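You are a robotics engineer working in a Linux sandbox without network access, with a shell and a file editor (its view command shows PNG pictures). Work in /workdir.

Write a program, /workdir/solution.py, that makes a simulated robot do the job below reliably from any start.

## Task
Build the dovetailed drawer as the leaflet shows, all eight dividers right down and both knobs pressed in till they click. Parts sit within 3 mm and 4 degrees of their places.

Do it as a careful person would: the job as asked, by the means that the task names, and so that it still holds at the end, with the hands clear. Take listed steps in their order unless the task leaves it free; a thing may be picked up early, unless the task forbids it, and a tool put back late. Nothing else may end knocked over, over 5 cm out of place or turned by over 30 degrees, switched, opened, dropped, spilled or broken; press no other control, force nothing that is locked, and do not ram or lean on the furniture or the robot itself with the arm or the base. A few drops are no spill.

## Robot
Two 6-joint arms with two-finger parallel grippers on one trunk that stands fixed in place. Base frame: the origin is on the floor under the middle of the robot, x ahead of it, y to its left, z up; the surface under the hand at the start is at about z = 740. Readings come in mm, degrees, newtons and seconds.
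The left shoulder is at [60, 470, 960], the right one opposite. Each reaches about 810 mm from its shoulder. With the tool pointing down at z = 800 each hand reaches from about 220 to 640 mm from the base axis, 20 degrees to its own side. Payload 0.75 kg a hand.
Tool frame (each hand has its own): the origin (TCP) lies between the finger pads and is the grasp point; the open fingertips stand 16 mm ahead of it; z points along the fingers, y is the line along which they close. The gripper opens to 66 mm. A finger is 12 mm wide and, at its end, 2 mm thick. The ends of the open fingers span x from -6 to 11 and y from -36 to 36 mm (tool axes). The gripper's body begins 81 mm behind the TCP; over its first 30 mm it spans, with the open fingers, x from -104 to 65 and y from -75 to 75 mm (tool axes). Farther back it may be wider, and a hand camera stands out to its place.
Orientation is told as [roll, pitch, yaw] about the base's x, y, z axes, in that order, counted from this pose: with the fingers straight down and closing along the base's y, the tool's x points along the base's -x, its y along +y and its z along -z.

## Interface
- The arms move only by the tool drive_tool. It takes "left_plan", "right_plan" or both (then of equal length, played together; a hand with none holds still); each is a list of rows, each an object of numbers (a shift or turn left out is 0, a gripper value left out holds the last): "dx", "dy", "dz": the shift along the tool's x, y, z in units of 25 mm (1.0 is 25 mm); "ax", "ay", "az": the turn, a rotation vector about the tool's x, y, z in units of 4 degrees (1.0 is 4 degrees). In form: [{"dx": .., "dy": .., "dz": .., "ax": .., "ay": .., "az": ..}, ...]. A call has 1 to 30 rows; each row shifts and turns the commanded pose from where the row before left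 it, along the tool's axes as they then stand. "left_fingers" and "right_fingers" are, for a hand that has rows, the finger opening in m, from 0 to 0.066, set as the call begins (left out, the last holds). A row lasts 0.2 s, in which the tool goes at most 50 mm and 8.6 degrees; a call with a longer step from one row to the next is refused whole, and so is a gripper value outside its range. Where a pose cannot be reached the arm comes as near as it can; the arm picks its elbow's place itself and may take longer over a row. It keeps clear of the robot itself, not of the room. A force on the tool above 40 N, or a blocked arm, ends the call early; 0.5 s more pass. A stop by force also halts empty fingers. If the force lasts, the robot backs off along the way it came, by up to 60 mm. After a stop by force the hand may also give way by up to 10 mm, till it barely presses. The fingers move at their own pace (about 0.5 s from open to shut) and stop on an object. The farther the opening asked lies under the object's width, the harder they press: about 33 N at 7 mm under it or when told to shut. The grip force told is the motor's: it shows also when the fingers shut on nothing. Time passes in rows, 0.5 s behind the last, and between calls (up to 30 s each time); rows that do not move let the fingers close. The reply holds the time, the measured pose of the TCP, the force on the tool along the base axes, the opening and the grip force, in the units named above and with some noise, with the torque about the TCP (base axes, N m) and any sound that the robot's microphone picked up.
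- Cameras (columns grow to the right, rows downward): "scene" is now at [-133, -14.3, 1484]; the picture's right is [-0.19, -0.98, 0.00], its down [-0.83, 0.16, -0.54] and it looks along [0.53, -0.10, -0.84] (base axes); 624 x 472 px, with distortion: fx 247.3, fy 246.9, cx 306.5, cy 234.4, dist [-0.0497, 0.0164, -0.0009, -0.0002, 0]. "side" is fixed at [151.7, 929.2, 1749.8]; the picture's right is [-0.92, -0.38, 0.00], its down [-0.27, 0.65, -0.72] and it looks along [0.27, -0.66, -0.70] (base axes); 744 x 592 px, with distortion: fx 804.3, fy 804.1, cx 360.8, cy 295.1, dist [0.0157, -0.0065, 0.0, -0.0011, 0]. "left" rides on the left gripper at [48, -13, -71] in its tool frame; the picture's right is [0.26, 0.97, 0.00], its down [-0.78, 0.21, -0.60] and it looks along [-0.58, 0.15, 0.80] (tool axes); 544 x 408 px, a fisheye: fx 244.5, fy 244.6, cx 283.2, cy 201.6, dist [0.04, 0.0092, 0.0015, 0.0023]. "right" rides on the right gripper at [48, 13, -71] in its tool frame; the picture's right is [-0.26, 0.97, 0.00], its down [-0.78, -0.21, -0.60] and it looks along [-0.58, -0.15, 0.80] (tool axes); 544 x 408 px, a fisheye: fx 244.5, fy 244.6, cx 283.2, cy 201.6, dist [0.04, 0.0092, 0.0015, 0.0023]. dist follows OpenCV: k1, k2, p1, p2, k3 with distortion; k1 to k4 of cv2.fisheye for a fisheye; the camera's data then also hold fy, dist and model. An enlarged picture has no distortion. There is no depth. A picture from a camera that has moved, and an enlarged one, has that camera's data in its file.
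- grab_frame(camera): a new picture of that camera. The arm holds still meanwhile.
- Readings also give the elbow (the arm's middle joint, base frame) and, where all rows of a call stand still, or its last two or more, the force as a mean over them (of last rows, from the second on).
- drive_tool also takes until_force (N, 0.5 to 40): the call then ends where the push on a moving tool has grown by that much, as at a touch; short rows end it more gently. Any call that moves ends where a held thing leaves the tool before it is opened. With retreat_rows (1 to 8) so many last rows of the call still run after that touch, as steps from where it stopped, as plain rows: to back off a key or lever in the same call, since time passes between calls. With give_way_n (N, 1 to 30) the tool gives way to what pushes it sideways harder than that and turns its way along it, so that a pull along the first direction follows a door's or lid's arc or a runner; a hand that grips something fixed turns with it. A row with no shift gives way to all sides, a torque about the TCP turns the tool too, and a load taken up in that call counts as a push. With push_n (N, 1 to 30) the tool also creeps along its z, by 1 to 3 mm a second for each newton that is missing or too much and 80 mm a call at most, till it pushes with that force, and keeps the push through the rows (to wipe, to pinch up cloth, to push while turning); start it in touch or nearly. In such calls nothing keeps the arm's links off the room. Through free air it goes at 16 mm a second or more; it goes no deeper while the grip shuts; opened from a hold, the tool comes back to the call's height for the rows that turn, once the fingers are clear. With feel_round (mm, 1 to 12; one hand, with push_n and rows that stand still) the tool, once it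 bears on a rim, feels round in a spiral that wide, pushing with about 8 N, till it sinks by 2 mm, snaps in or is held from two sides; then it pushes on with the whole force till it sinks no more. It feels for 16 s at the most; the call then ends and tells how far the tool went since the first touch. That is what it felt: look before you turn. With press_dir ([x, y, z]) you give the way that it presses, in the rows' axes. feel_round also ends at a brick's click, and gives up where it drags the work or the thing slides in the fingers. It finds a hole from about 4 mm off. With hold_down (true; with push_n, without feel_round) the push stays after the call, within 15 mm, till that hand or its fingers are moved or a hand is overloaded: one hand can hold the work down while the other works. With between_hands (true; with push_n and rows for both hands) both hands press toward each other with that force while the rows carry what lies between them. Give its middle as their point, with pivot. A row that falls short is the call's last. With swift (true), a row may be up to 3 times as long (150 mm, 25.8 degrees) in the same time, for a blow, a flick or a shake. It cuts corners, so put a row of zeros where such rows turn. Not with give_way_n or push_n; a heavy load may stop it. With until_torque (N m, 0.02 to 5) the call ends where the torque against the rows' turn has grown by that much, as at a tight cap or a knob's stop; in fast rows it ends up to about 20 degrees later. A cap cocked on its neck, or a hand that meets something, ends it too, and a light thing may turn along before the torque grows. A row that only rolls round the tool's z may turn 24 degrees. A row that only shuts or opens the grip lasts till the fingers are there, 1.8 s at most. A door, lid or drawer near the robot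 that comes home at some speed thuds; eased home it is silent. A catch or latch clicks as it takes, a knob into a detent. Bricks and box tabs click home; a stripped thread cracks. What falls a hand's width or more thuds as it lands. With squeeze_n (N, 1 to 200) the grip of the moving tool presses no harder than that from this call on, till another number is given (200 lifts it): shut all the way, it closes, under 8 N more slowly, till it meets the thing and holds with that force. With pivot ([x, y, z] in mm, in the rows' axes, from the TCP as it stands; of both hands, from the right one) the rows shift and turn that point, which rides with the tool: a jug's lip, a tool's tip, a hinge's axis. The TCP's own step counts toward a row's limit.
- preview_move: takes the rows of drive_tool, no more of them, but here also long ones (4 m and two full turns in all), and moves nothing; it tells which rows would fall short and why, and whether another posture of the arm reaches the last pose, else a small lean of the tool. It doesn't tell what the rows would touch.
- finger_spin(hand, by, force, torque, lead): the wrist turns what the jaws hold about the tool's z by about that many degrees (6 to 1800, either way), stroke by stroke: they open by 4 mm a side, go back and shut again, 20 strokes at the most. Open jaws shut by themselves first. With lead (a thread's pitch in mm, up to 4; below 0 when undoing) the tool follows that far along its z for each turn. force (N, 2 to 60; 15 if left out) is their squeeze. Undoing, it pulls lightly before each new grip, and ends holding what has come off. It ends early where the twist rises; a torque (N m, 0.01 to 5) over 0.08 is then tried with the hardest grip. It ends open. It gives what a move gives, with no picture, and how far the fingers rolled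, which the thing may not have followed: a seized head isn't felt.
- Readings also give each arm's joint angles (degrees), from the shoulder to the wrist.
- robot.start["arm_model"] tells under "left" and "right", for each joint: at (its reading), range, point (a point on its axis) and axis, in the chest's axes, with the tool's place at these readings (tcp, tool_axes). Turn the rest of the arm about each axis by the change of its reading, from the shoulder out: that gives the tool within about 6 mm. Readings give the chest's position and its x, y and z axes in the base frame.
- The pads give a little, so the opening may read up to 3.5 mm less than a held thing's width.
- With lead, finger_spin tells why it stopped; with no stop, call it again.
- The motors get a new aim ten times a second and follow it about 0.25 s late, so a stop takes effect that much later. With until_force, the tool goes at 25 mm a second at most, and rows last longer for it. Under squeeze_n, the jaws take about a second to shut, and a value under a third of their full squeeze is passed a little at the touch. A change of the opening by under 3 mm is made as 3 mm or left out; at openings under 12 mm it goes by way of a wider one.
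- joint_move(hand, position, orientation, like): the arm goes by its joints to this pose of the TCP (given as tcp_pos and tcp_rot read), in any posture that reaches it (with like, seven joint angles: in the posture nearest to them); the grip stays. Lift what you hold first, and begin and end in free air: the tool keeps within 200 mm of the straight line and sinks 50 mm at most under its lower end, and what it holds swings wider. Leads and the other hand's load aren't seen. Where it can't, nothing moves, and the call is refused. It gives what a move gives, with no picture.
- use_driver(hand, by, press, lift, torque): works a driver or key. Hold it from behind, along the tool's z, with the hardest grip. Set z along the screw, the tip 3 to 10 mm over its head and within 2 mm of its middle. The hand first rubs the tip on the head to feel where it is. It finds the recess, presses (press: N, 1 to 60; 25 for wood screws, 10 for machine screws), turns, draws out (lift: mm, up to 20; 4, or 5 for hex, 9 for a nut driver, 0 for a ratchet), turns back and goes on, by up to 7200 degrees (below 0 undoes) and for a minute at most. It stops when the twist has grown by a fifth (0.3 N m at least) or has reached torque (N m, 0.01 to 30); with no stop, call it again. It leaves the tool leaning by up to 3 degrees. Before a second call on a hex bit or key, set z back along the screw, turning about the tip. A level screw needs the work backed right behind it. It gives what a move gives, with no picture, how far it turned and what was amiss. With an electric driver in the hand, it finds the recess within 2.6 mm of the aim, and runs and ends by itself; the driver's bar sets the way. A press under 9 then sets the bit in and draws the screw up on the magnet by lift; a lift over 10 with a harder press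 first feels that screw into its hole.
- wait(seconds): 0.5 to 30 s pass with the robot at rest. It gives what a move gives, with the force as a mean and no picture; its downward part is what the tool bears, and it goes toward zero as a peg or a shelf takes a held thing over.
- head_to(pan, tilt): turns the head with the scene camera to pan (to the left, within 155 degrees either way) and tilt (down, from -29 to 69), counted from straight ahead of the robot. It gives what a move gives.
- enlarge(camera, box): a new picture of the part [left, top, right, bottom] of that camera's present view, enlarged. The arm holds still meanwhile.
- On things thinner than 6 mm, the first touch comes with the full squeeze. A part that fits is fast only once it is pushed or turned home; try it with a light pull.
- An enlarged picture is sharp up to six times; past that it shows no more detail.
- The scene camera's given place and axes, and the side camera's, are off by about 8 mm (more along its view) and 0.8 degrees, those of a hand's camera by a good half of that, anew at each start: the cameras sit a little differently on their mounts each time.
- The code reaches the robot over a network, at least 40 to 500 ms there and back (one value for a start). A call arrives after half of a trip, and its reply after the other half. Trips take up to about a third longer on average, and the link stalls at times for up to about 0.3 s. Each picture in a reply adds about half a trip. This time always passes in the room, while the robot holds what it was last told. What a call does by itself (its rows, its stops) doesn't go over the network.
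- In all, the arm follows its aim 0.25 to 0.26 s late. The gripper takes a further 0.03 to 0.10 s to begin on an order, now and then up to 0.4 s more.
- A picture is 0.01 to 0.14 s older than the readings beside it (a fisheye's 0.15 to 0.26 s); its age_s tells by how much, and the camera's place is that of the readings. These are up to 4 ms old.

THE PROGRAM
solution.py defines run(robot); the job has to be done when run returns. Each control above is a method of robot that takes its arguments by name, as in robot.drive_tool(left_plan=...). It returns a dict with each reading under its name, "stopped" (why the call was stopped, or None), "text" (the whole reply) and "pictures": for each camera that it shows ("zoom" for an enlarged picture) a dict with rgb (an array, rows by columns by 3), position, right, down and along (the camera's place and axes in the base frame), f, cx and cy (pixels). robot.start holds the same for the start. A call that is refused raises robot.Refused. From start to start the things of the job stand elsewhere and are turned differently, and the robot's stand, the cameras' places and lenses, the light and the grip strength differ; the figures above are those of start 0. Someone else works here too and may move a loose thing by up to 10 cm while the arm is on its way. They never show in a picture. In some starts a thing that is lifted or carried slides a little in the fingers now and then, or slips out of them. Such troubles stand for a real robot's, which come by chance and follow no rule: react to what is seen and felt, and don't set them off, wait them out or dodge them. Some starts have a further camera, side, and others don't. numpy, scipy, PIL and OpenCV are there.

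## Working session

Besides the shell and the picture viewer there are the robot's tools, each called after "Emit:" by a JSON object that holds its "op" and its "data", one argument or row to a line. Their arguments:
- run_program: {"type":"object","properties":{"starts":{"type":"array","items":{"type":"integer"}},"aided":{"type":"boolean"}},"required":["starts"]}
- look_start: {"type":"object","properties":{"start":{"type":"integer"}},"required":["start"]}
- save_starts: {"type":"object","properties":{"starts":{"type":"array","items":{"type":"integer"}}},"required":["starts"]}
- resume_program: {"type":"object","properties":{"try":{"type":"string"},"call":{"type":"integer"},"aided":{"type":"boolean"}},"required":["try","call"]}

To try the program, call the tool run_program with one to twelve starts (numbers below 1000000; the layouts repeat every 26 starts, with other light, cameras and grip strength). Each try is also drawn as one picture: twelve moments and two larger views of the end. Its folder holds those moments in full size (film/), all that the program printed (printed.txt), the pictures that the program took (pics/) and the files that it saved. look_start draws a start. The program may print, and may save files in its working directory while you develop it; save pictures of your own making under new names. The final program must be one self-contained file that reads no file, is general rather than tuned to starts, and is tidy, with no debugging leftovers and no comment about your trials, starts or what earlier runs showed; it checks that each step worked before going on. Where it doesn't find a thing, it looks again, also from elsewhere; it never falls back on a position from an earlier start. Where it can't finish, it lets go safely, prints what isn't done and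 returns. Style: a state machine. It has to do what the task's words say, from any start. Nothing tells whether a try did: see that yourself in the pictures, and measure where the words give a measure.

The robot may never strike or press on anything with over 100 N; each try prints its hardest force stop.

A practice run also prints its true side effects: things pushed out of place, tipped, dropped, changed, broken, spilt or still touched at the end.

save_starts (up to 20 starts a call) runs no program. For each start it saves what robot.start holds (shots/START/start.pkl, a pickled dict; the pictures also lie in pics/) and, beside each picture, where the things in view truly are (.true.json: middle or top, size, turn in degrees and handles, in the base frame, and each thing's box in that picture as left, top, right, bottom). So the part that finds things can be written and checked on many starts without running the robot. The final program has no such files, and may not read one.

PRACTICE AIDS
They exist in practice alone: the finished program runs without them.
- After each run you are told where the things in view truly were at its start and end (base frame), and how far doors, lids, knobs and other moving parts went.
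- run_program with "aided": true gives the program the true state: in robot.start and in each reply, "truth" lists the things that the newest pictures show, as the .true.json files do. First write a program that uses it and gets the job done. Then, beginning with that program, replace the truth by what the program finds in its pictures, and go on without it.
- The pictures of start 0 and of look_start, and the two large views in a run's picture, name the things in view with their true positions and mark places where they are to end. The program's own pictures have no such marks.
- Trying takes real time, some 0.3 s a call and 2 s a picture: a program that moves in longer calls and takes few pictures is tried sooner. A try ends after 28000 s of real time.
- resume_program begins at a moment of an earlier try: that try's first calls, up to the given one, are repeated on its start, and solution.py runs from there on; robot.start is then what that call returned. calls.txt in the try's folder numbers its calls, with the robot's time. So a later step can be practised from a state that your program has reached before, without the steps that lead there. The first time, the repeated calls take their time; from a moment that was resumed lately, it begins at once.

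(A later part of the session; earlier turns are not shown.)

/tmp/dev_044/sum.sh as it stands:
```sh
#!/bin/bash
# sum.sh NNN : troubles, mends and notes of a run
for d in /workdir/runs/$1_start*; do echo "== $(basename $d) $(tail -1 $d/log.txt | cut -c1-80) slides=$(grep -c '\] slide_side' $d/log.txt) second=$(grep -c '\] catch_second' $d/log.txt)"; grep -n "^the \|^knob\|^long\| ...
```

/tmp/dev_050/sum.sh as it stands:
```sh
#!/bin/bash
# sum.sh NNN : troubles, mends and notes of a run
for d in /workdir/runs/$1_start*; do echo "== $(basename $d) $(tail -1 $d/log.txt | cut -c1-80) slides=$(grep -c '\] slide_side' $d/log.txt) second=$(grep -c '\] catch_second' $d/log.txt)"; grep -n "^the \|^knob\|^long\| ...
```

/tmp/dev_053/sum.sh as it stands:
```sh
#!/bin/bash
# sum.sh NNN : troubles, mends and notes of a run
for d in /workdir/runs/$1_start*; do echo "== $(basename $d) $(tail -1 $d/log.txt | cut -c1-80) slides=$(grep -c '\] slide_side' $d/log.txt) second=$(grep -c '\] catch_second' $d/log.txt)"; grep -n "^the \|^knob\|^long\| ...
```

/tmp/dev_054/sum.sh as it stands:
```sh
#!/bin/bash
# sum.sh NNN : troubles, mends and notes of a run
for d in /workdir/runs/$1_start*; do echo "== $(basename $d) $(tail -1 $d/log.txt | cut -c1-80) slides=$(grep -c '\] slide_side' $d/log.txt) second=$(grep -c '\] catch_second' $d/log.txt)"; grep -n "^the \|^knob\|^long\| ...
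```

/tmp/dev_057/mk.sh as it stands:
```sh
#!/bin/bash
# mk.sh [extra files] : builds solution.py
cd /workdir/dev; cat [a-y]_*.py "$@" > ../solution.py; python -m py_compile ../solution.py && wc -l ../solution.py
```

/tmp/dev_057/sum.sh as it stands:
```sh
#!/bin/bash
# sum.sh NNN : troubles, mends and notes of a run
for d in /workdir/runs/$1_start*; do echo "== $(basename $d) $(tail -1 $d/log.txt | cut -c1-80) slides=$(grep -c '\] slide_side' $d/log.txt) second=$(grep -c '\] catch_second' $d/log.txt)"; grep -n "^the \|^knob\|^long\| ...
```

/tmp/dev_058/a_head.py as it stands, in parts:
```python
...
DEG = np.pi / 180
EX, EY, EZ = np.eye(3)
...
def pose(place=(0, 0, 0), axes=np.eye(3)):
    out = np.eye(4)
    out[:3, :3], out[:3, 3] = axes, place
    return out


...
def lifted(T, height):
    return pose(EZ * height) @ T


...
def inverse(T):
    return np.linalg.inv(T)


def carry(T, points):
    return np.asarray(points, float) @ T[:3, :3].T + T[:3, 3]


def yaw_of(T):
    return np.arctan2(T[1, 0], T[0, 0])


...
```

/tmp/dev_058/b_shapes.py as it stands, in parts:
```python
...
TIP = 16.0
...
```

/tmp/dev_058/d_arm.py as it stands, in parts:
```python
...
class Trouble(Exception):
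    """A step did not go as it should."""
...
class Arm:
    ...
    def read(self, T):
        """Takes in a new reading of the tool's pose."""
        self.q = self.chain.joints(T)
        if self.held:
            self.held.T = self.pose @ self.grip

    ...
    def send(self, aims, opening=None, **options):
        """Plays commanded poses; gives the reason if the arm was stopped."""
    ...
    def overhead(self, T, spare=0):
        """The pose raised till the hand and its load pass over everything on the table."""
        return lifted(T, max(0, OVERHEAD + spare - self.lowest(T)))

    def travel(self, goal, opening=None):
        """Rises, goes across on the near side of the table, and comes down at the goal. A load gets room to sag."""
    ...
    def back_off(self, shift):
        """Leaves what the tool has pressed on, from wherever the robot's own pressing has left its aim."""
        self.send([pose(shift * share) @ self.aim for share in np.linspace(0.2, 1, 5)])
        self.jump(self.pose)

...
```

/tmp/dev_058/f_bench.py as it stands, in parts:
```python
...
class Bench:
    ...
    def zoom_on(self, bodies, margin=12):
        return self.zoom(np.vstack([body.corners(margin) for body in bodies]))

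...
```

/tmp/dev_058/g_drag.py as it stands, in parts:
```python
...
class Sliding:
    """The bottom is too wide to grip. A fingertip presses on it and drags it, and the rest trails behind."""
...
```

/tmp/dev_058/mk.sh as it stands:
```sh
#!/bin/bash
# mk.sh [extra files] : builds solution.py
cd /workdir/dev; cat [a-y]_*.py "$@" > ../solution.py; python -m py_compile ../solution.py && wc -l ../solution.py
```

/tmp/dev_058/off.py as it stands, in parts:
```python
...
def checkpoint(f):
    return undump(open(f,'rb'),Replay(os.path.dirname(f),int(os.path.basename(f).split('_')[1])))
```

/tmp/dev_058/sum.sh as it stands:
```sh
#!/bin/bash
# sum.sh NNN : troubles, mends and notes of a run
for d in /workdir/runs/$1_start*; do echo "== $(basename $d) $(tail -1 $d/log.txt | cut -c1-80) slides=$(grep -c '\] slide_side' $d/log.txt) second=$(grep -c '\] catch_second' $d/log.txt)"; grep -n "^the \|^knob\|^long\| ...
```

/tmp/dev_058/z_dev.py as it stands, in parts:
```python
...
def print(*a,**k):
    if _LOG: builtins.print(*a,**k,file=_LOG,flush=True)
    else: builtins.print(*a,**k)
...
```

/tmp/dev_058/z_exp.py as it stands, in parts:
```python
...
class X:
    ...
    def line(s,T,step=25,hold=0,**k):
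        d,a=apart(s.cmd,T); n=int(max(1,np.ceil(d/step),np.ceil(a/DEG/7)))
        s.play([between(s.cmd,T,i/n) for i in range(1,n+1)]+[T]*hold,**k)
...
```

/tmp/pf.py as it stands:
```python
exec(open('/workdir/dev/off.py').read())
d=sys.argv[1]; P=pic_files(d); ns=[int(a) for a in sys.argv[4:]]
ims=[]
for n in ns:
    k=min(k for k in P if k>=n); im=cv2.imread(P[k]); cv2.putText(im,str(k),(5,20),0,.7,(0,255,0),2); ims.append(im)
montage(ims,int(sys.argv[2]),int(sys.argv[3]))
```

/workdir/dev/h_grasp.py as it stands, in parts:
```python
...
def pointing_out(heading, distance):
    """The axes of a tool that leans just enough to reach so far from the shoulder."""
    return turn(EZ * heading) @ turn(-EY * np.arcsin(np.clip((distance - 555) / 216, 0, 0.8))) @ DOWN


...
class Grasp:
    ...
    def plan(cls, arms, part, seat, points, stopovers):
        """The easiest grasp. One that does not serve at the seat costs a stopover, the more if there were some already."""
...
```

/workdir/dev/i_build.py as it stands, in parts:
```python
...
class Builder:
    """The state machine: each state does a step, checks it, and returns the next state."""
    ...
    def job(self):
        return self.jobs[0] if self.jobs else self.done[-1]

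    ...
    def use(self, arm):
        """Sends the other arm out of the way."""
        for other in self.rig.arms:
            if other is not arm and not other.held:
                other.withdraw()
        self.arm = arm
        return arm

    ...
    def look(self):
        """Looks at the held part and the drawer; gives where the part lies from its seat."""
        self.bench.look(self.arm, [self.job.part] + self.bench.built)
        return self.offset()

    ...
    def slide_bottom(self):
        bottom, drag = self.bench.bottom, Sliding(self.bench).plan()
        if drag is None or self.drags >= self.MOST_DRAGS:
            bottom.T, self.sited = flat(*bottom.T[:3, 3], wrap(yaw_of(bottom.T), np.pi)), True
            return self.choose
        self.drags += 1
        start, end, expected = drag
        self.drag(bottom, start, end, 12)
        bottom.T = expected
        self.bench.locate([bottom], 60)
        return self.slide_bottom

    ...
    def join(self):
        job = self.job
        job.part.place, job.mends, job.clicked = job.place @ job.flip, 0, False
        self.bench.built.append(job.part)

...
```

```bash
cd /workdir; cp -r dev /tmp/dev_060; dev/sum.sh 060 130 8 | grep -v press_down; grep -n -B14 -A3 "^the far side" runs/060_start182/log.txt | cut -c1-190 | head -60
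```

```text
== 060_start165 END real 2390 slides=0 second=0
268:knob 2: the fingers have missed it
513:short divider 1: it sticks on the way down
671:short divider 3: it sticks on the way down
== 060_start166 END real 2369 slides=0 second=0
273:long divider 1: the left arm was stopped: stopped in row 9 (left hand): the held thing left the tool; the commanded pose is no
288:  look 294 FAILED the long is not where it should be
289:long divider 1: the long is not where it should be
352:  look 351 FAILED the long is not where it should be
353:long divider 2: the long is not where it should be
368:  look 367 FAILED the long is not where it should be
369:long divider 2: the long is not where it should be
== 060_start172 END real 1991 slides=0 second=1
== 060_start175 END real 2453 slides=1 second=0
571:short divider 2: one end stands on the rim
== 060_start177 END real 1998 slides=0 second=0
== 060_start178 END real 2084 slides=0 second=0
314:long divider 1: one end stands on the rim
729:  look 678 FAILED the bottom is not where it should be
730:short divider 1: the bottom is not where it should be
== 060_start179 END real 1962 slides=0 second=0
== 060_start180 END real 2219 slides=0 second=0
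19:the far side: the bottom is not where it should be
92:the near side: the right arm was stopped: stopped in row 10 (right hand): the held thing left the tool; the commanded pose is n
== 060_start181 END real 2081 slides=0 second=0
== 060_start182 END real 2166 slides=0 second=0
24:the far side: the bottom is not where it should be
45:the far side: the bottom is not where it should be
== 060_start183 END real 2240 slides=1 second=0
507:short divider 1: it sticks on the way down
640:short divider 3: it is not down
== 060_start184 END real 2230 slides=2 second=0
585:short divider 3: it is not down
10-  look 13 corr [13.8  4.1 -0.5 -4.6 -3.3  0.5] sup 0.70  3s
11-  move 15 r 9 miss [ 0.8  2.2 -0.2  0.1 -0.1  0.3] F [-16.0 -12.0  -2.0] w 66.0 
12-  look 15 corr [-1.2 -0.3 -1.6 -1.6  1.1 -0.1] sup 0.76  3s
13-[16] slide_bottom the far side t=47 real=85
14-  move 17 r 22 miss [-0.5 -0.8  1.1 -0.5  0.0  0.1] F [ 0.0  1.0 -7.0] w 66.0 
15-  move 18 l 26 miss [-1.7 -1.1  0.8  0.0 -0.1 -0.2] F [-14.0  11.0   1.0] w 0.0 
16-  look 18 corr [-0.1  0.2 -1.0  0.0  0.3 -0.3] sup 0.72 0.75  3s
17-  move 21 l 3 miss [ 0.1 -0.4 -0.4  0.0 -0.2 -0.2] F [ 3.0 -3.0  4.0] w 0.0 
18-  move 22 l 2 miss [-0.4 -0.4 -0.4 -0.0 -0.1 -0.1] F [ 0.0 -0.0  3.0] w 0.0 
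19-   STOP 24 stopped in row 29 (left hand): the force on the tool passed its limit at 40 N (the readings are from after the stop); the commanded pose is now the measured one
20-   NOTE 24 stops so far 1, the hardest at 40 N
21-   NOTE 24 stopped in row 29 (left hand) the force on the tool passed its limit at 40 N (the readings are from after the stop); the commanded pose is now the measured one
22-   NOTE 25 stops so far 1, the hardest at 40 N
23-   NOTE 26 stops so far 1, the hardest at 40 N
24:the far side: the bottom is not where it should be
25-[27] recover the far side t=78 real=107
26-   NOTE 28 stops so far 1, the hardest at 40 N
27-  move 28 l 1 miss [ 0.1 -0.6  0.9 -0.2 -0.1 -0.0] F [ 4.0 -5.0 -5.0] w 0.0 
--
31-  move 30 l 23 miss [ 0.4 -0.0  0.2  0.0 -0.2 -0.1] F [-8.0 -3.0 -6.0] w 0.0 
32-[33] choose the far side t=87 real=136
33-[33] slide_bottom the far side t=87 real=136
34-   NOTE 34 stops so far 1, the hardest at 40 N
35-  move 34 l 25 miss [-0.0 -0.1  0.5  0.1  0.0  0.3] F [-15.0  14.0  -0.0] w 0.0 
36-  look 34 corr [ 0.2  0.2  0.1  0.1 -0.0  0.0] sup 0.71 0.75  4s
37-   NOTE 37 stops so far 1, the hardest at 40 N
38-  move 37 l 3 miss [ 1.1 -0.2  0.4  0.0 -0.2 -0.1] F [ 3.0 -3.0  5.0] w 0.0 
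39-   NOTE 38 stops so far 1, the hardest at 40 N
40-  move 38 l 2 miss [-0.8  0.4 -0.6  0.0  0.2 -0.1] F [ 1.0 -1.0  4.0] w 0.0 
41-   NOTE 39 stops so far 1, the hardest at 40 N
42-   NOTE 40 stops so far 1, the hardest at 40 N
43-   NOTE 41 stops so far 1, the hardest at 40 N
44-   NOTE 42 stops so far 1, the hardest at 40 N
45:the far side: the bottom is not where it should be
46-[43] recover the far side t=126 real=161
47-   NOTE 44 stops so far 1, the hardest at 40 N
48-  move 44 l 4 miss [ 0.2  0.1 -1.6  0.2 -0.1  0.1] F [-1.0  1.0 -8.0] w 0.0 
```

```bash
cd /workdir && for x in "165 513" "165 671" "183 507" "183 640" "184 585"; do set -- $x; echo "=== $1"; awk -v n=$2 'NR<=n && /grasp /{g=$0} NR==n{print g}' runs/060_start$1/log.txt | cut -c1-100; sed -n "$(($2-11)),$2p" runs/060_start$1/log.txt | sed 's/corr.*grip/grip/' | cut -c1-150; done
```

```text
=== 165
  grasp right tilt 25 at -16 open 20/24 cost 12.4 drop 13 top True inner True unseen False
  move 505 r 1 miss [ 2.5  1.2  6.5  0.6 -0.7  0.1] F [17.0 16.0 -2.0] w 5.2  off [ 1.2 -1.5 26.7 -0.7 -0.5  0.1]
  move 506 r 1 miss [ 0.4  1.8  5.8  0.5 -0.5  0.4] F [-16.0 -16.0   6.0] w 5.2  off [ 2.0 -2.3 25.9 -0.6 -0.4  0.4]
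  move 507 r 1 miss [ 2.6  0.6  5.0  0.3 -0.5  0.2] F [-16.0 -18.0   4.0] w 5.2  off [ 2.4 -2.9 25.0 -0.6 -0.2  0.2]
  move 508 r 1 miss [ 2.2  3.9  5.1  0.3 -0.5  0.5] F [13.0 15.0 -2.0] w 5.2  off [ 1.8 -2.7 25.1 -0.5 -0.2  0.5]
  move 509 r 1 miss [ 2.3  2.1  4.8  0.3 -0.6  0.5] F [-14.0 -14.0   3.0] w 5.2  off [ 2.0 -2.7 24.8 -0.7 -0.2  0.5]
  move 510 r 2 miss [ 2.6  2.4  8.1  0.8 -0.6  0.5] F [  8.0   4.0  13.0] w 5.2  off [ 2.5 -3.0 21.4 -0.6 -0.7  0.5]
  move 511 r 1 miss [ 3.8  2.8 10.6  0.4 -0.7  0.5] F [ 12.0  10.0   1.0] w 5.2  off [ 2.6 -2.8 23.7 -0.8 -0.3  0.5]
  move 512 r 1 miss [ 1.4  3.4  9.6  0.4 -0.7  0.5] F [-16.0 -15.0   8.0] w 5.2  off [ 3.5 -3.5 22.7 -0.8 -0.3  0.5]
  move 513 r 1 miss [ 3.3  1.8  9.0  0.4 -0.7  0.4] F [-15.0 -17.0   9.0] w 5.2  off [ 3.6 -3.7 22.1 -0.8 -0.3  0.4]
  move 514 r 1 miss [ 2.1  3.9  7.4  0.7 -0.8  0.2] F [12.0 14.0 -4.0] w 5.2  off [ 2.1 -2.9 20.6 -0.8 -0.6  0.2]
  move 515 r 1 miss [ 2.5  2.4  7.2  0.5 -0.5  0.2] F [-14.0 -16.0   7.0] w 5.2  off [ 2.3 -3.0 20.3 -0.6 -0.4  0.2]
short divider 1: it sticks on the way down
=== 165
  grasp right tilt 5 at -20 open 24/24 cost 1.9 drop 0 top True inner True unseen False
  move 646 r 4 miss [ 1.1 -1.2  5.8  0.8 -0.1  0.1] F [ 0.0  1.0  9.0] w 5.2  off [-0.9 -1.1 26.1 -0.2 -0.8  0.1]
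  move 647 r 1 miss [ 2.5 -1.2  5.4  0.8 -0.1  0.0] F [ 6.0  8.0 -4.0] w 5.2  off [-1.0 -1.0 25.7 -0.2 -0.8  0.0]
  move 648 r 1 miss [-0.4 -1.5  5.5  0.6  0.1  0.1] F [ -9.0 -10.0   5.0] w 5.2  off [-1.1 -0.9 25.7  0.0 -0.6  0.1]
  move 649 r 1 miss [ 2.0 -2.7  5.4  0.6 -0.0 -0.0] F [-12.0 -17.0   5.0] w 5.2  off [-0.6 -1.8 25.6 -0.1 -0.6 -0.0]
  move 650 r 1 miss [ 0.8 -0.3  4.4  0.9 -0.4  0.0] F [11.0 21.0 -4.0] w 5.2  off [-1.8 -1.1 24.7 -0.5 -0.9  0.0]
  move 651 r 4 miss [ 1.9 -0.4 13.5  0.8 -0.4 -0.1] F [-11.0 -15.0  13.0] w 5.2  off [-0.1 -2.2 21.7 -0.5 -0.8 -0.1]
  move 652 r 1 miss [ 3.8  0.1 12.8  1.4 -1.0 -0.3] F [ 12.0  14.0   3.0] w 5.2  off [ 0.5 -3.0 21.3 -1.1 -1.3 -0.3]
  move 653 r 1 miss [ 1.1 -0.0 12.3  1.4 -0.5 -0.0] F [-12.0 -16.0  12.0] w 5.2  off [ 0.6 -3.0 20.7 -0.6 -1.3 -0.0]
  move 654 r 1 miss [ 3.0 -1.6 11.9  1.1 -0.4 -0.3] F [-12.0 -20.0  11.0] w 5.2  off [ 0.8 -3.2 20.3 -0.6 -1.1 -0.3]
  move 655 r 1 miss [ 2.6  2.2 11.7  1.3 -0.7 -0.1] F [  7.0  13.0   0.0] w 5.2  off [ 0.6 -3.3 20.1 -0.8 -1.2 -0.1]
  move 656 r 1 miss [ 2.9  0.4 11.4  1.3 -0.6 -0.2] F [-10.0 -16.0  10.0] w 5.2  off [ 0.8 -3.4 19.8 -0.7 -1.2 -0.2]
short divider 3: it sticks on the way down
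=== 183
  grasp right tilt 15 at -16 open 24/20 cost 3.4 drop 0 top True inner True unseen False
  move 505 r 5 miss [-1.4 -0.5  2.4 -0.1 -0.3 -0.0] F [-10.0 -10.0   2.0] w 5.3  off [-0.6  1.1 35.3 -0.3  0.1 -0.0]
  look 505 grip [ 0.2 -0.1  0.3 -0.1 -0.2 -0.0]  off [-1.7  1.0 34.6 -0.1 -0.2  0.2] 4s
     ends [  1.8   0.8 -10.6   1.8   1.3 -10.1]
[507] lower_divider short divider 1 t=959 real=1296
  move 508 r 4 miss [-1.1 -2.4  4.0  0.1 -0.2  0.1] F [-10.0 -12.0   7.0] w 5.3  off [-2.3  0.9 24.0 -0.2 -0.1  0.1]
  move 509 r 3 miss [ 0.4 -1.3 11.5  0.2 -0.4  0.1] F [-12.0 -16.0  14.0] w 5.3  off [-1.1 -0.6 19.6 -0.4 -0.2  0.1]
  move 510 r 1 miss [ 2.6 -0.3 10.8  0.5 -0.7  0.2] F [ 13.0  10.0   3.0] w 5.3  off [ 0.0 -1.5 19.0 -0.7 -0.5  0.2]
  move 511 r 1 miss [ 0.6  0.8 10.3  0.6 -0.6  0.4] F [-18.0 -19.0  10.0] w 5.3  off [ 1.2 -2.3 18.5 -0.6 -0.6  0.4]
  move 512 r 1 miss [ 2.1 -1.1 10.0  0.6 -0.5  0.4] F [-13.0 -16.0  10.0] w 5.3  off [ 1.3 -2.4 18.2 -0.5 -0.6  0.4]
  move 513 r 1 miss [ 1.7  2.3 10.0  0.8 -0.8  0.2] F [16.0 18.0 -1.0] w 5.3  off [ 0.8 -2.2 18.3 -0.8 -0.8  0.2]
  move 514 r 1 miss [ 1.6  0.5  9.8  0.8 -0.9  0.1] F [-10.0 -12.0   7.0] w 5.3  off [ 1.0 -2.2 18.1 -0.9 -0.8  0.1]
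short divider 1: it sticks on the way down
=== 183
  grasp right tilt 5 at -20 open 24/24 cost 0.5 drop 0 top True inner True unseen False
  move 621 r 10 miss [ 0.6 -1.7 -1.1  0.0 -0.2  0.1] F [ -6.0 -10.0   1.0] w 5.3  off [-2.0  0.6 35.4 -0.0 -1.1  1.0]
  move 622 r 10 miss [-0.0 -1.4 -1.6  0.1 -0.1  0.5] F [ -9.0 -14.0  -0.0] w 5.3  off [-1.8 -1.2 33.4 -0.3 -0.1 -0.4]
  move 623 r 5 miss [ 0.2 -1.1  0.4  0.3 -0.1 -0.0] F [ -6.0 -10.0   0.0] w 5.3  off [-0.9 -0.3 33.5 -0.1 -0.3 -0.0]
  look 623 grip [ 0.1 -0.0  0.3  0.0 -0.1  0.1]  off [-1.4  0.1 33.4 -0.0 -0.4 -0.1] 8s
     ends [  1.5   0.2 -12.0   1.5  -0.1 -11.1]
[625] lower_divider short divider 3 t=1184 real=1692
  move 626 r 4 miss [-1.0 -2.8 -0.4 -0.1  0.2  0.2] F [-5.0 -8.0  4.0] w 5.3  off [-2.9  1.0 19.5  0.2  0.1  0.2]
  move 627 r 3 miss [-0.7 -2.5  1.5 -0.2  0.3  0.2] F [ -7.0 -10.0   7.0] w 5.3  off [-2.7  0.9  9.4  0.3  0.2  0.2]
  move 628 r 3 miss [ 0.2 -1.6  6.5 -0.0  0.1  0.2] F [-4.0 -6.0 13.0] w 5.3  off [-1.6 -0.1  3.5  0.1  0.1  0.2]
  look 628 grip [-0.3 -0.0  0.0 -0.1 -3.4  0.0]  off [ 0.1 -0.2  4.9  0.2 -3.4  0.1] 6s
     ends [  2.5  -0.5 -44.8   2.2  -0.2 -35.4]
short divider 3: it is not down
=== 184
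  grasp right tilt -5 at 20 open 24/20 cost 0.8 drop 0 top True inner True unseen False
  move 565 r 10 miss [-0.3 -0.3  1.4  0.3 -0.0  0.5] F [ -9.0 -11.0   1.0] w 5.0  off [ 0.8  0.8 38.0  0.1  1.4 -0.5]
  move 566 r 10 miss [ 0.6 -0.9  1.8  0.5 -0.0 -0.1] F [-7.0 -7.0  1.0] w 5.0  off [ 1.4 -0.6 36.9 -0.1  0.5  0.9]
  move 567 r 5 miss [-0.0 -0.9  2.5  0.3 -0.1  0.6] F [-6.0 -9.0  2.0] w 5.0  off [ 0.7 -0.1 35.6  0.1  0.3  0.6]
  look 567 grip [-0.0  0.0  0.0  0.0  0.6 -0.0]  off [ 1.7 -0.5 35.2  0.1 -0.4  0.6] 5s
     ends [  1.7   0.3  -9.3   1.7  -1.3 -10.4]
[569] lower_divider short divider 3 t=1166 real=1579
  move 570 r 4 miss [ 0.3 -2.2  3.4 -0.2  0.1 -0.0] F [-2.0 -1.0  7.0] w 5.0  off [ 2.3  0.4 23.4 -0.1 -0.2 -0.0]
  move 571 r 3 miss [ 0.6 -1.2  3.1  0.0  0.1 -0.2] F [ 2.0  2.0  5.0] w 5.0  off [ 1.1  0.7 11.1 -0.1  0.0 -0.2]
  move 572 r 3 miss [ 1.0 -0.5  6.0  0.3 -0.1 -0.2] F [ 1.0  3.0  6.0] w 5.0  off [ 0.3  1.1  3.1  0.1  0.3 -0.2]
  look 572 grip [ 0.6  0.0  0.0 -0.0 -3.1 -0.0]  off [-0.4  0.5  3.9 -0.0  3.1 -0.2] 9s
     ends [  2.0   0.3 -45.3   1.7   0.8 -36.9]
short divider 3: it is not down
```

```bash
cd /workdir && python /tmp/pf.py runs/060_start182 3 420 19 20 27 35 36 43 && cat > /tmp/a2.py <<'EOF'
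exec(open('/workdir/dev/off.py').read())
for d,fs in (('060_start182',('0016_slide_bottom','0033_slide_bottom')),('060_start180',('0016_slide_bottom',)),('057_start164',('0016_slide_bottom',))):
    for f in sorted(glob.glob(f'/workdir/runs/{d}/ck_*_slide_bottom.pkl')):
        b=checkpoint(f).__self__; T=b.bench.bottom.T; p=Sliding(b.bench).plan()
        print(d,f[-21:-17],'at',T[:2,3],'%.0f'%(yaw_of(T)/DEG),*(('drag',p[0][:2],p[1][:2],'->',p[2][:2,3],'%.0f'%(yaw_of(p[2])/DEG)) if p else ()))
EOF
python /tmp/a2.py
```

```text
060_start182 0016 at [593.64 -29.07] -17 drag [ 515.13   57.16] [ 286.88   82.40] -> [ 389.38   26.78] 2
060_start182 0033 at [577.32 -23.85] -13 drag [ 494.08   57.82] [ 286.87   83.08] -> [ 389.71   28.09] 3
060_start182 0049 at [540.10 -11.84] -7 drag [ 448.50   60.34] [ 285.42   78.79] -> [ 389.65   26.47] 4
060_start182 0059 at [ 406.96   19.96] 0
060_start180 0016 at [ 519.64  140.77] 41 drag [ 482.87   30.10] [ 398.89   59.27] -> [ 462.07  157.30] 26
060_start180 0033 at [ 467.93  153.61] 31 drag [ 584.55  153.50] [ 491.48   22.22] -> [ 384.95   69.67] 7
060_start180 0043 at [ 397.80   77.12] 16 drag [ 301.72   49.40] [ 287.00  107.56] -> [ 385.92  122.28] 8
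060_start180 0053 at [ 385.98  109.79] 8 drag [ 476.82  182.93] [ 489.24  117.41] -> [ 387.06   61.20] -2
060_start180 0063 at [ 389.68   69.06] -4
057_start164 0016 at [523.59 -78.96] -49 drag [ 502.39   35.72] [294.03  -5.18] -> [374.13 -89.94] -16
057_start164 0033 at [489.06 -91.22] -40 drag [ 451.18   19.07] [ 304.84    2.22] -> [381.21 -85.91] -18
057_start164 0043 at [456.52 -93.79] -33 drag [ 405.10   10.88] [ 305.78    0.24] -> [381.72 -88.26] -18
057_start164 0053 at [400.86 -87.75] -24 drag [ 468.61 -182.67] [517.18 -54.96] -> [ 420.63   10.45] -3
057_start164 0064 at [418.38 -33.68] -8 drag [517.42 -47.50] [486.47  -4.01] -> [ 386.59    0.88] -3
057_start164 0074 at [411.33 -20.37] -5 drag [510.89 -29.69] [486.86  -4.40] -> [386.94  -0.31] -2
057_start164 0084 at [406.59 -14.60] -4 drag [ 510.95   37.45] [ 488.93   54.99] -> [388.72  -4.64] -0
057_start164 0095 at [403.06 -11.36] -3
```

View /workdir/pics/m.png

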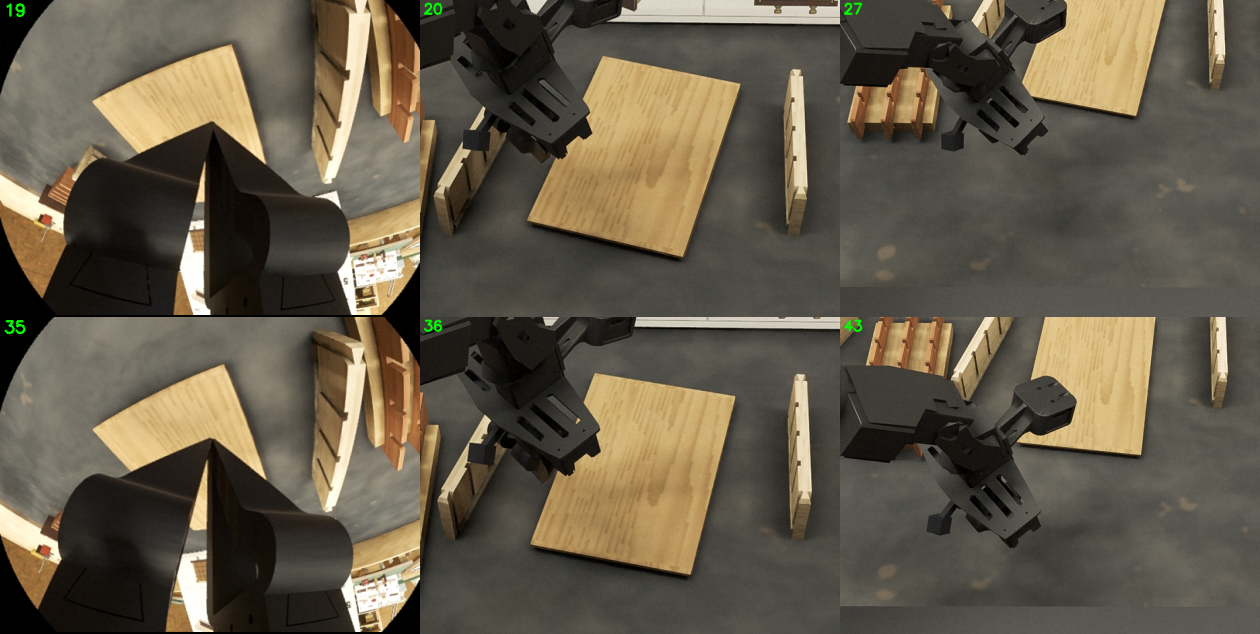

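```bash
cd /workdir && cat > /tmp/a3.py <<'EOF'
exec(open('/workdir/dev/off.py').read())
for d in sorted(glob.glob('/workdir/runs/057_*')+glob.glob('/workdir/runs/060_*')):
    fs=sorted(glob.glob(f'{d}/ck_*_slide_bottom.pkl')); o=[]; prev=None
    for f in fs:
        b=checkpoint(f).__self__; T=b.bench.bottom.T
        if prev is not None:
            P,p=prev; q=carry(T@inverse(P),p[0]); want=p[1]-p[0]
            o.append('%s%.0f/%.0f'%(b.arm.hand[0],(q-p[0])@want/np.linalg.norm(want),np.linalg.norm(want)))
        if f==fs[-1]: break
        p=Sliding(b.bench).plan(); prev=(T,p) if p else None
    print(d[-12:],' '.join(o))
EOF
python /tmp/a3.py
```

```text
057_start153 l81/83
057_start154 l147/94 l17/23 l100/134 l34/40
057_start155 l92/100 l27/33
057_start156 l218/230
057_start157 l118/124 r165/182 r33/45
057_start158 l154/162
057_start159 r45/54 l11/16 r127/137 l125/135
057_start160 r5/27
057_start161 l191/205 r201/211 l111/121
057_start162 l154/165 r146/155
057_start163 r44/49
057_start164 l53/212 l47/147 l72/100 r85/137 r18/53 r8/35 l7/28
060_start165 l115/129
060_start166 r76/85
060_start172 l110/119
060_start175 r172/183
060_start177 l300/316 r64/69 l39/46
060_start178 r95/105
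060_start179 l80/83
060_start180 l73/89 l130/161 l49/60 l62/67
060_start181 l91/100
060_start182 l21/230 l46/209 l143/164
060_start183 l123/128 r170/183 r37/48
060_start184 l153/163
```

```bash
cd /workdir; sed -i 's/self.drag(bottom, start, end, 12)/self.drag(bottom, start, end, 20)/' dev/i_build.py; echo 'STOP=lambda b,s: b.sited or b.rig.robot.n>70' > /tmp/xd.py; dev/mk.sh z_dev.py /tmp/xd.py; sed -i "s#glob.glob('/workdir/runs/057_\*')+glob.glob('/workdir/runs/060_\*')#sum([glob.glob(f'/workdir/runs/{r}_*') for r in sys.argv[1:]],[])#" /tmp/a3.py
```

```text
2615 ../solution.py
```

Emit:
{"op": "run_program", "data": {
  "starts": [164,182]
}}

```text
start 164: the program ran to its end; ended at 143 s after 60 calls; force stops 0; side effects: none; picture: runs/061_start164/film.png
truly, at the start (base frame, mm): oak drawer bottom middle [523.0, -77.0, 745.0], turned 132.0 degrees; dovetailed side middle [509.0, 109.0, 768.0], turned -89.0 degrees; dovetailed side middle [576.0, -258.0, 768.0], turned 90.0 degrees; ash back board middle [596.0, 302.0, 768.0], turned 7.0 degrees; walnut face board middle [563.0, -541.0, 768.0], turned 176.0 degrees; long divider middle [464.0, 225.0, 767.0], turned -2.0 degrees; long divider middle [462.0, 190.0, 767.0], turned -2.0 degrees; long divider middle [461.0, 155.0, 767.0], turned -2.0 degrees; short divider middle [465.0, -323.0, 767.0], turned -1.0 degrees; short divider middle [465.0, -358.0, 767.0], turned -1.0 degrees; short divider middle [464.0, -393.0, 767.0], turned -1.0 degrees; short divider middle [463.0, -428.0, 767.0], turned -1.0 degrees; short divider middle [463.0, -463.0, 767.0], turned -1.0 degrees; turned knob middle [599.0, -391.0, 760.0], turned -95.0 degrees; turned knob middle [593.0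, -451.0, 760.0], turned -95.0 degrees; narrow grooved holder middle [462.0, 190.0, 749.0], turned -92.0 degrees
truly, at the end (base frame, mm): oak drawer bottom middle [392.0, -21.0, 745.0], turned 175.0 degrees; dovetailed side middle [509.0, 109.0, 768.0], turned -89.0 degrees; dovetailed side middle [576.0, -258.0, 768.0], turned 90.0 degrees; ash back board middle [596.0, 302.0, 768.0], turned 7.0 degrees; walnut face board middle [563.0, -541.0, 768.0], turned 176.0 degrees; long divider middle [464.0, 225.0, 767.0], turned -2.0 degrees; long divider middle [462.0, 190.0, 767.0], turned -2.0 degrees; long divider middle [461.0, 155.0, 767.0], turned -2.0 degrees; short divider middle [465.0, -323.0, 767.0], turned -1.0 degrees; short divider middle [465.0, -358.0, 767.0], turned -1.0 degrees; short divider middle [464.0, -393.0, 767.0], turned -1.0 degrees; short divider middle [463.0, -428.0, 767.0], turned -1.0 degrees; short divider middle [463.0, -463.0, 767.0], turned -1.0 degrees; turned knob middle [599.0, -391.0, 760.0], turned -95.0 degrees; turned knob middle [593.0, -451.0, 760.0], turned -95.0 degrees; narrow grooved holder middle [462.0, 190.0, 749.0], turned -92.0 degrees
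END real 117 left 14 []

start 182: the program ran to its end; ended at 225 s after 72 calls; force stops 1, the hardest at 40 N; side effects: none; picture: runs/061_start182/film.png
truly, at the start (base frame, mm): oak drawer bottom middle [594.0, -27.0, 745.0], turned -17.0 degrees; dovetailed side middle [572.0, 128.0, 768.0], turned -108.0 degrees; dovetailed side middle [576.0, -176.0, 768.0], turned 85.0 degrees; ash back board middle [518.0, 373.0, 768.0], turned -25.0 degrees; walnut face board middle [606.0, -478.0, 768.0], turned -169.0 degrees; long divider middle [526.0, 263.0, 767.0], turned 0.0 degrees; long divider middle [526.0, 228.0, 767.0], turned 0.0 degrees; long divider middle [525.0, 193.0, 767.0], turned 0.0 degrees; short divider middle [563.0, -266.0, 767.0], turned -2.0 degrees; short divider middle [562.0, -301.0, 767.0], turned -2.0 degrees; short divider middle [561.0, -336.0, 767.0], turned -2.0 degrees; short divider middle [560.0, -371.0, 767.0], turned -2.0 degrees; short divider middle [559.0, -406.0, 767.0], turned -2.0 degrees; turned knob middle [714.0, -283.0, 760.0], turned -72.0 degrees; turned knob middle [732.0, -340.0, 760.0], turned -72.0 degrees; narrow grooved holder middle [526.0, 228.0, 749.0], turned -90.0 degrees
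truly, at the end (base frame, mm): oak drawer bottom middle [574.0, -21.0, 745.0], turned -10.0 degrees; dovetailed side middle [572.0, 128.0, 768.0], turned -108.0 degrees; dovetailed side middle [576.0, -176.0, 768.0], turned 85.0 degrees; ash back board middle [518.0, 373.0, 768.0], turned -25.0 degrees; walnut face board middle [606.0, -478.0, 768.0], turned -169.0 degrees; long divider middle [526.0, 263.0, 767.0], turned 0.0 degrees; long divider middle [526.0, 228.0, 767.0], turned 0.0 degrees; long divider middle [525.0, 193.0, 767.0], turned 0.0 degrees; short divider middle [563.0, -266.0, 767.0], turned -2.0 degrees; short divider middle [562.0, -301.0, 767.0], turned -2.0 degrees; short divider middle [561.0, -336.0, 767.0], turned -2.0 degrees; short divider middle [560.0, -371.0, 767.0], turned -2.0 degrees; short divider middle [559.0, -406.0, 767.0], turned -2.0 degrees; turned knob middle [714.0, -283.0, 760.0], turned -72.0 degrees; turned knob middle [732.0, -340.0, 760.0], turned -72.0 degrees; narrow grooved holder middle [526.0, 228.0, 749.0], turned -90.0 degrees
END real 208 left 14 [('the far side', 6)]
```

```bash
cd /workdir && python /tmp/a3.py 061; grep -h "STOP\|^the" runs/061_*/log.txt | cut -c1-120
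```

```text
061_start164 l165/203 r120/167 l36/43 r21/51
061_start182 l276/230 r-1/70 r-2/70 r1/72 r-1/72
   STOP 24 stopped in row 19 (left hand): the force on the tool passed its limit at 40 N (the readings are from after th
the far side: the bottom is not where it should be
the far side: the bottom is not where it should be
the far side: the bottom is not where it should be
the far side: the bottom is not where it should be
the far side: the bottom is not where it should be
the far side: the bottom is not where it should be
```

```bash
cd /workdir && grep -v "NOTE" runs/061_start182/log.txt | sed -n 13,50p | cut -c1-150; python /tmp/pf.py runs/061_start182 3 420 27 29 30 ; ls runs/061_start182/film
```

```text
[16] slide_bottom the far side t=46 real=40
  move 17 r 22 miss [-1.0 -1.4  1.3 -0.3  0.1  0.3] F [-1.0  1.0 -7.0] w 66.0 
  move 18 l 26 miss [-0.3 -0.2  0.2  0.1  0.1 -0.1] F [-16.0  14.0   0.0] w 0.0 
  look 18 corr [-0.4 -0.1 -0.8 -0.0  0.2 -0.2] sup 0.71 0.75  3s
  move 21 l 3 miss [ 0.3 -0.2 -0.4  0.1 -0.0 -0.4] F [ 4.0 -4.0  3.0] w 0.0 
  move 22 l 2 miss [ 0.2 -0.2  0.2 -0.2 -0.2  0.2] F [ 5.0 -3.0  4.0] w 0.0 
   STOP 24 stopped in row 19 (left hand): the force on the tool passed its limit at 40 N (the readings are from after the stop); the commanded pose is
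the far side: the bottom is not where it should be
[27] recover the far side t=75 real=59
  move 28 l 1 miss [ 0.1 -0.5  1.4 -0.1 -0.2  0.0] F [ 4.0 -4.0 -5.0] w 0.0 
[29] survey the far side t=78 real=60
  move 30 l 24 miss [ 0.3  0.6  0.0  0.1 -0.3 -0.0] F [-8.0 -4.0 -5.0] w 0.0 
[33] choose the far side t=84 real=76
[33] slide_bottom the far side t=84 real=76
  move 34 r 24 miss [-4.6  0.8 -0.2  0.3  0.9  0.4] F [-11.0 -12.0  -0.0] w 0.0 
  look 34 FAILED the bottom is not where it should be
the far side: the bottom is not where it should be
[36] recover the far side t=103 real=87
  move 37 r 1 miss [-2.4  0.4 -0.5  0.1  0.6  0.3] F [10.0 11.0 -5.0] w 0.0 
[38] survey the far side t=108 real=88
  move 39 r 24 miss [ 0.6 -0.6  0.6 -0.4 -0.3  0.2] F [-6.0  4.0 -5.0] w 0.0 
[42] choose the far side t=114 real=104
[42] slide_bottom the far side t=114 real=104
  move 43 r 24 miss [-0.5  0.6  1.6  0.2 -0.1 -0.4] F [-10.0 -12.0   0.0] w 0.0 
  look 43 FAILED the bottom is not where it should be
the far side: the bottom is not where it should be
[45] recover the far side t=133 real=115
  move 46 r 1 miss [ 0.4  0.1 -0.6 -0.2  0.1  0.4] F [10.0 10.0 -4.0] w 0.0 
[47] survey the far side t=137 real=117
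  move 48 r 24 miss [-0.2  1.0  1.2 -0.3 -0.2  0.1] F [-8.0  4.0 -6.0] w 0.0 
[51] choose the far side t=144 real=134
[51] slide_bottom the far side t=144 real=134
  move 52 r 24 miss [-0.8 -1.1  0.6  0.0  0.1 -0.2] F [-10.0 -11.0   1.0] w 0.0 
  look 52 FAILED the bottom is not where it should be
the far side: the bottom is not where it should be
[54] recover the far side t=163 real=146
  move 55 r 1 miss [-0.1 -0.0  0.6  0.1  0.2 -0.2] F [ 3.0  3.0 -4.0] w 0.0 
[56] survey the far side t=168 real=148
00_0s.png
01_7s.png
02_37s.png
03_43s.png
04_60s.png
05_74s.png
06_103s.png
07_133s.png
08_163s.png
09_174s.png
10_203s.png
11_225s.png
```

```bash
cd /workdir && sed -i 's/self.drag(bottom, start, end, 20)/self.drag(bottom, start, end, 12)/' dev/i_build.py; cat dev/rs.sh; cat > /tmp/mkx.py <<'EOF'
import sys
open('/tmp/xe.py','w').write('''
FORCE,PRE,STEP,SEG,LEN=%s
def drag(self, part, start, end, force):
    force=FORCE; end=start+(end-start)*min(1,LEN/np.linalg.norm(end-start))
    reach = {arm: max(np.linalg.norm((p - arm.chain.shoulder)[:2]) for p in (start, end)) for arm in self.rig.arms}
    arm = self.use(min(reach, key=lambda arm: reach[arm] - 25 * (arm is self.arm)))
    outward = np.arctan2(*((start + end) / 2 - arm.chain.shoulder)[1::-1])
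    touch = inverse(part.T) @ pose(start, pointing_out(outward, reach[arm])) @ pose(-EZ * TIP)
    arm.travel(arm.overhead(part.T @ touch), opening=0)
    self.bench.look(arm, [part])
    arm.line(lifted(part.T @ touch, 12))
    arm.line(lifted(part.T @ touch, 3), 5, learning=0)
    def say(w): builtins.print(w,carry(arm.pose,EZ*TIP),self.rig.reply[arm.hand+'_contact_force'],self.rig.reply['t'],self.rig.reply['text'][-160:].replace('\\n',' ') if w=='pressed' else '')
    say('over')
    arm.send([arm.aim] * 4, push_n=force); say('pressed')
    shares = np.linspace(0, 1, int(np.linalg.norm(end - start) / STEP) + 3)[1:]
    aims=[arm.aim]*PRE+[pose((end - start) * share) @ arm.aim for share in np.r_[shares, 1]]
    for k in range(0,len(aims),SEG):
        arm.send(aims[k:k+SEG], push_n=force); say('row %%d'%%(k+SEG))
        if SEG<30: self.bench.zoom_on([part])
    arm.back_off(EZ * 100); raise Trouble('end')
Builder.drag=drag
STOP=lambda b,s: b.job.troubles>0
'''%sys.argv[1])
EOF
python /tmp/mkx.py "12,0,8,3,90"; dev/rs.sh runs/060_start182/ck_0016_slide_bottom.pkl /tmp/xe.py
```

```text
#!/bin/bash
# rs.sh checkpoint.pkl [extra python file] : builds a solution.py that resumes from the checkpoint
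cd /workdir; python - "$1" > /tmp/resume.py <<'P'
import sys,base64,zlib,os
f=sys.argv[1]; n=int(os.path.basename(f).split('_')[1])
print("import base64,zlib\nRESUME=(zlib.decompress(base64.b64decode(%r)),%d)"%(base64.b64encode(zlib.compress(open(f,'rb').read())),n))
P
dev/mk.sh z_dev.py /tmp/resume.py $2
2639 ../solution.py
```

Emit:
{"op": "resume_program", "data": {
  "try": "060_start182",
  "call": 16
}}

```text
start 182: the program ran to its end; ended at 82 s after 19 calls; force stops 0; side effects: none; picture: runs/062_start182/film.png
truly, at the start (base frame, mm): oak drawer bottom middle [594.0, -27.0, 745.0], turned -17.0 degrees; dovetailed side middle [572.0, 128.0, 768.0], turned -108.0 degrees; dovetailed side middle [576.0, -176.0, 768.0], turned 85.0 degrees; ash back board middle [518.0, 373.0, 768.0], turned -25.0 degrees; walnut face board middle [606.0, -478.0, 768.0], turned -169.0 degrees; long divider middle [526.0, 263.0, 767.0], turned 0.0 degrees; long divider middle [526.0, 228.0, 767.0], turned 0.0 degrees; long divider middle [525.0, 193.0, 767.0], turned 0.0 degrees; short divider middle [563.0, -266.0, 767.0], turned -2.0 degrees; short divider middle [562.0, -301.0, 767.0], turned -2.0 degrees; short divider middle [561.0, -336.0, 767.0], turned -2.0 degrees; short divider middle [560.0, -371.0, 767.0], turned -2.0 degrees; short divider middle [559.0, -406.0, 767.0], turned -2.0 degrees; turned knob middle [714.0, -283.0, 760.0], turned -72.0 degrees; turned knob middle [732.0, -340.0, 760.0], turned -72.0 degrees; narrow grooved holder middle [526.0, 228.0, 749.0], turned -90.0 degrees
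truly, at the end (base frame, mm): oak drawer bottom middle [589.0, -26.0, 745.0], turned -15.0 degrees; dovetailed side middle [572.0, 128.0, 768.0], turned -108.0 degrees; dovetailed side middle [576.0, -176.0, 768.0], turned 85.0 degrees; ash back board middle [518.0, 373.0, 768.0], turned -25.0 degrees; walnut face board middle [606.0, -478.0, 768.0], turned -169.0 degrees; long divider middle [526.0, 263.0, 767.0], turned 0.0 degrees; long divider middle [526.0, 228.0, 767.0], turned 0.0 degrees; long divider middle [525.0, 193.0, 767.0], turned 0.0 degrees; short divider middle [563.0, -266.0, 767.0], turned -2.0 degrees; short divider middle [562.0, -301.0, 767.0], turned -2.0 degrees; short divider middle [561.0, -336.0, 767.0], turned -2.0 degrees; short divider middle [560.0, -371.0, 767.0], turned -2.0 degrees; short divider middle [559.0, -406.0, 767.0], turned -2.0 degrees; turned knob middle [714.0, -283.0, 760.0], turned -72.0 degrees; turned knob middle [732.0, -340.0, 760.0], turned -72.0 degrees; narrow grooved holder middle [526.0, 228.0, 749.0], turned -90.0 degrees
over [ 513.8   57.8  753.4] [-3.2, 4.3, 4.7] 66.0 
pressed [ 517.5   54.4  753.3] [-14.3, 12.5, 14.7] 67.8 l's z of: [160.0, -180.0] chest position: [-0.1, -0.2, 959.8] chest axes: [[1.0, 0.0, 0.0003], [0.0, 1.0, 0.0], [-0.0003, 0.0, 1.0]] head pan, tilt: [0.0, 52.1]
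row 3 [ 510.2   55.8  753.5] [17.2, -10.6, 11.7] 69.4 
row 6 [ 494.8   56.7  753.5] [10.1, -5.3, 18.1] 71.7 
row 9 [ 471.9   58.5  742.6] [19.1, -12.4, 8.6] 73.9 
row 12 [ 463.5   59.9  743.0] [21.3, -8.7, 13.7] 76.0 
row 15 [ 459.1   60.5  743.0] [20.6, -6.3, 15.1] 78.1 
END real 25 left 14 [('the far side', 1)]
```

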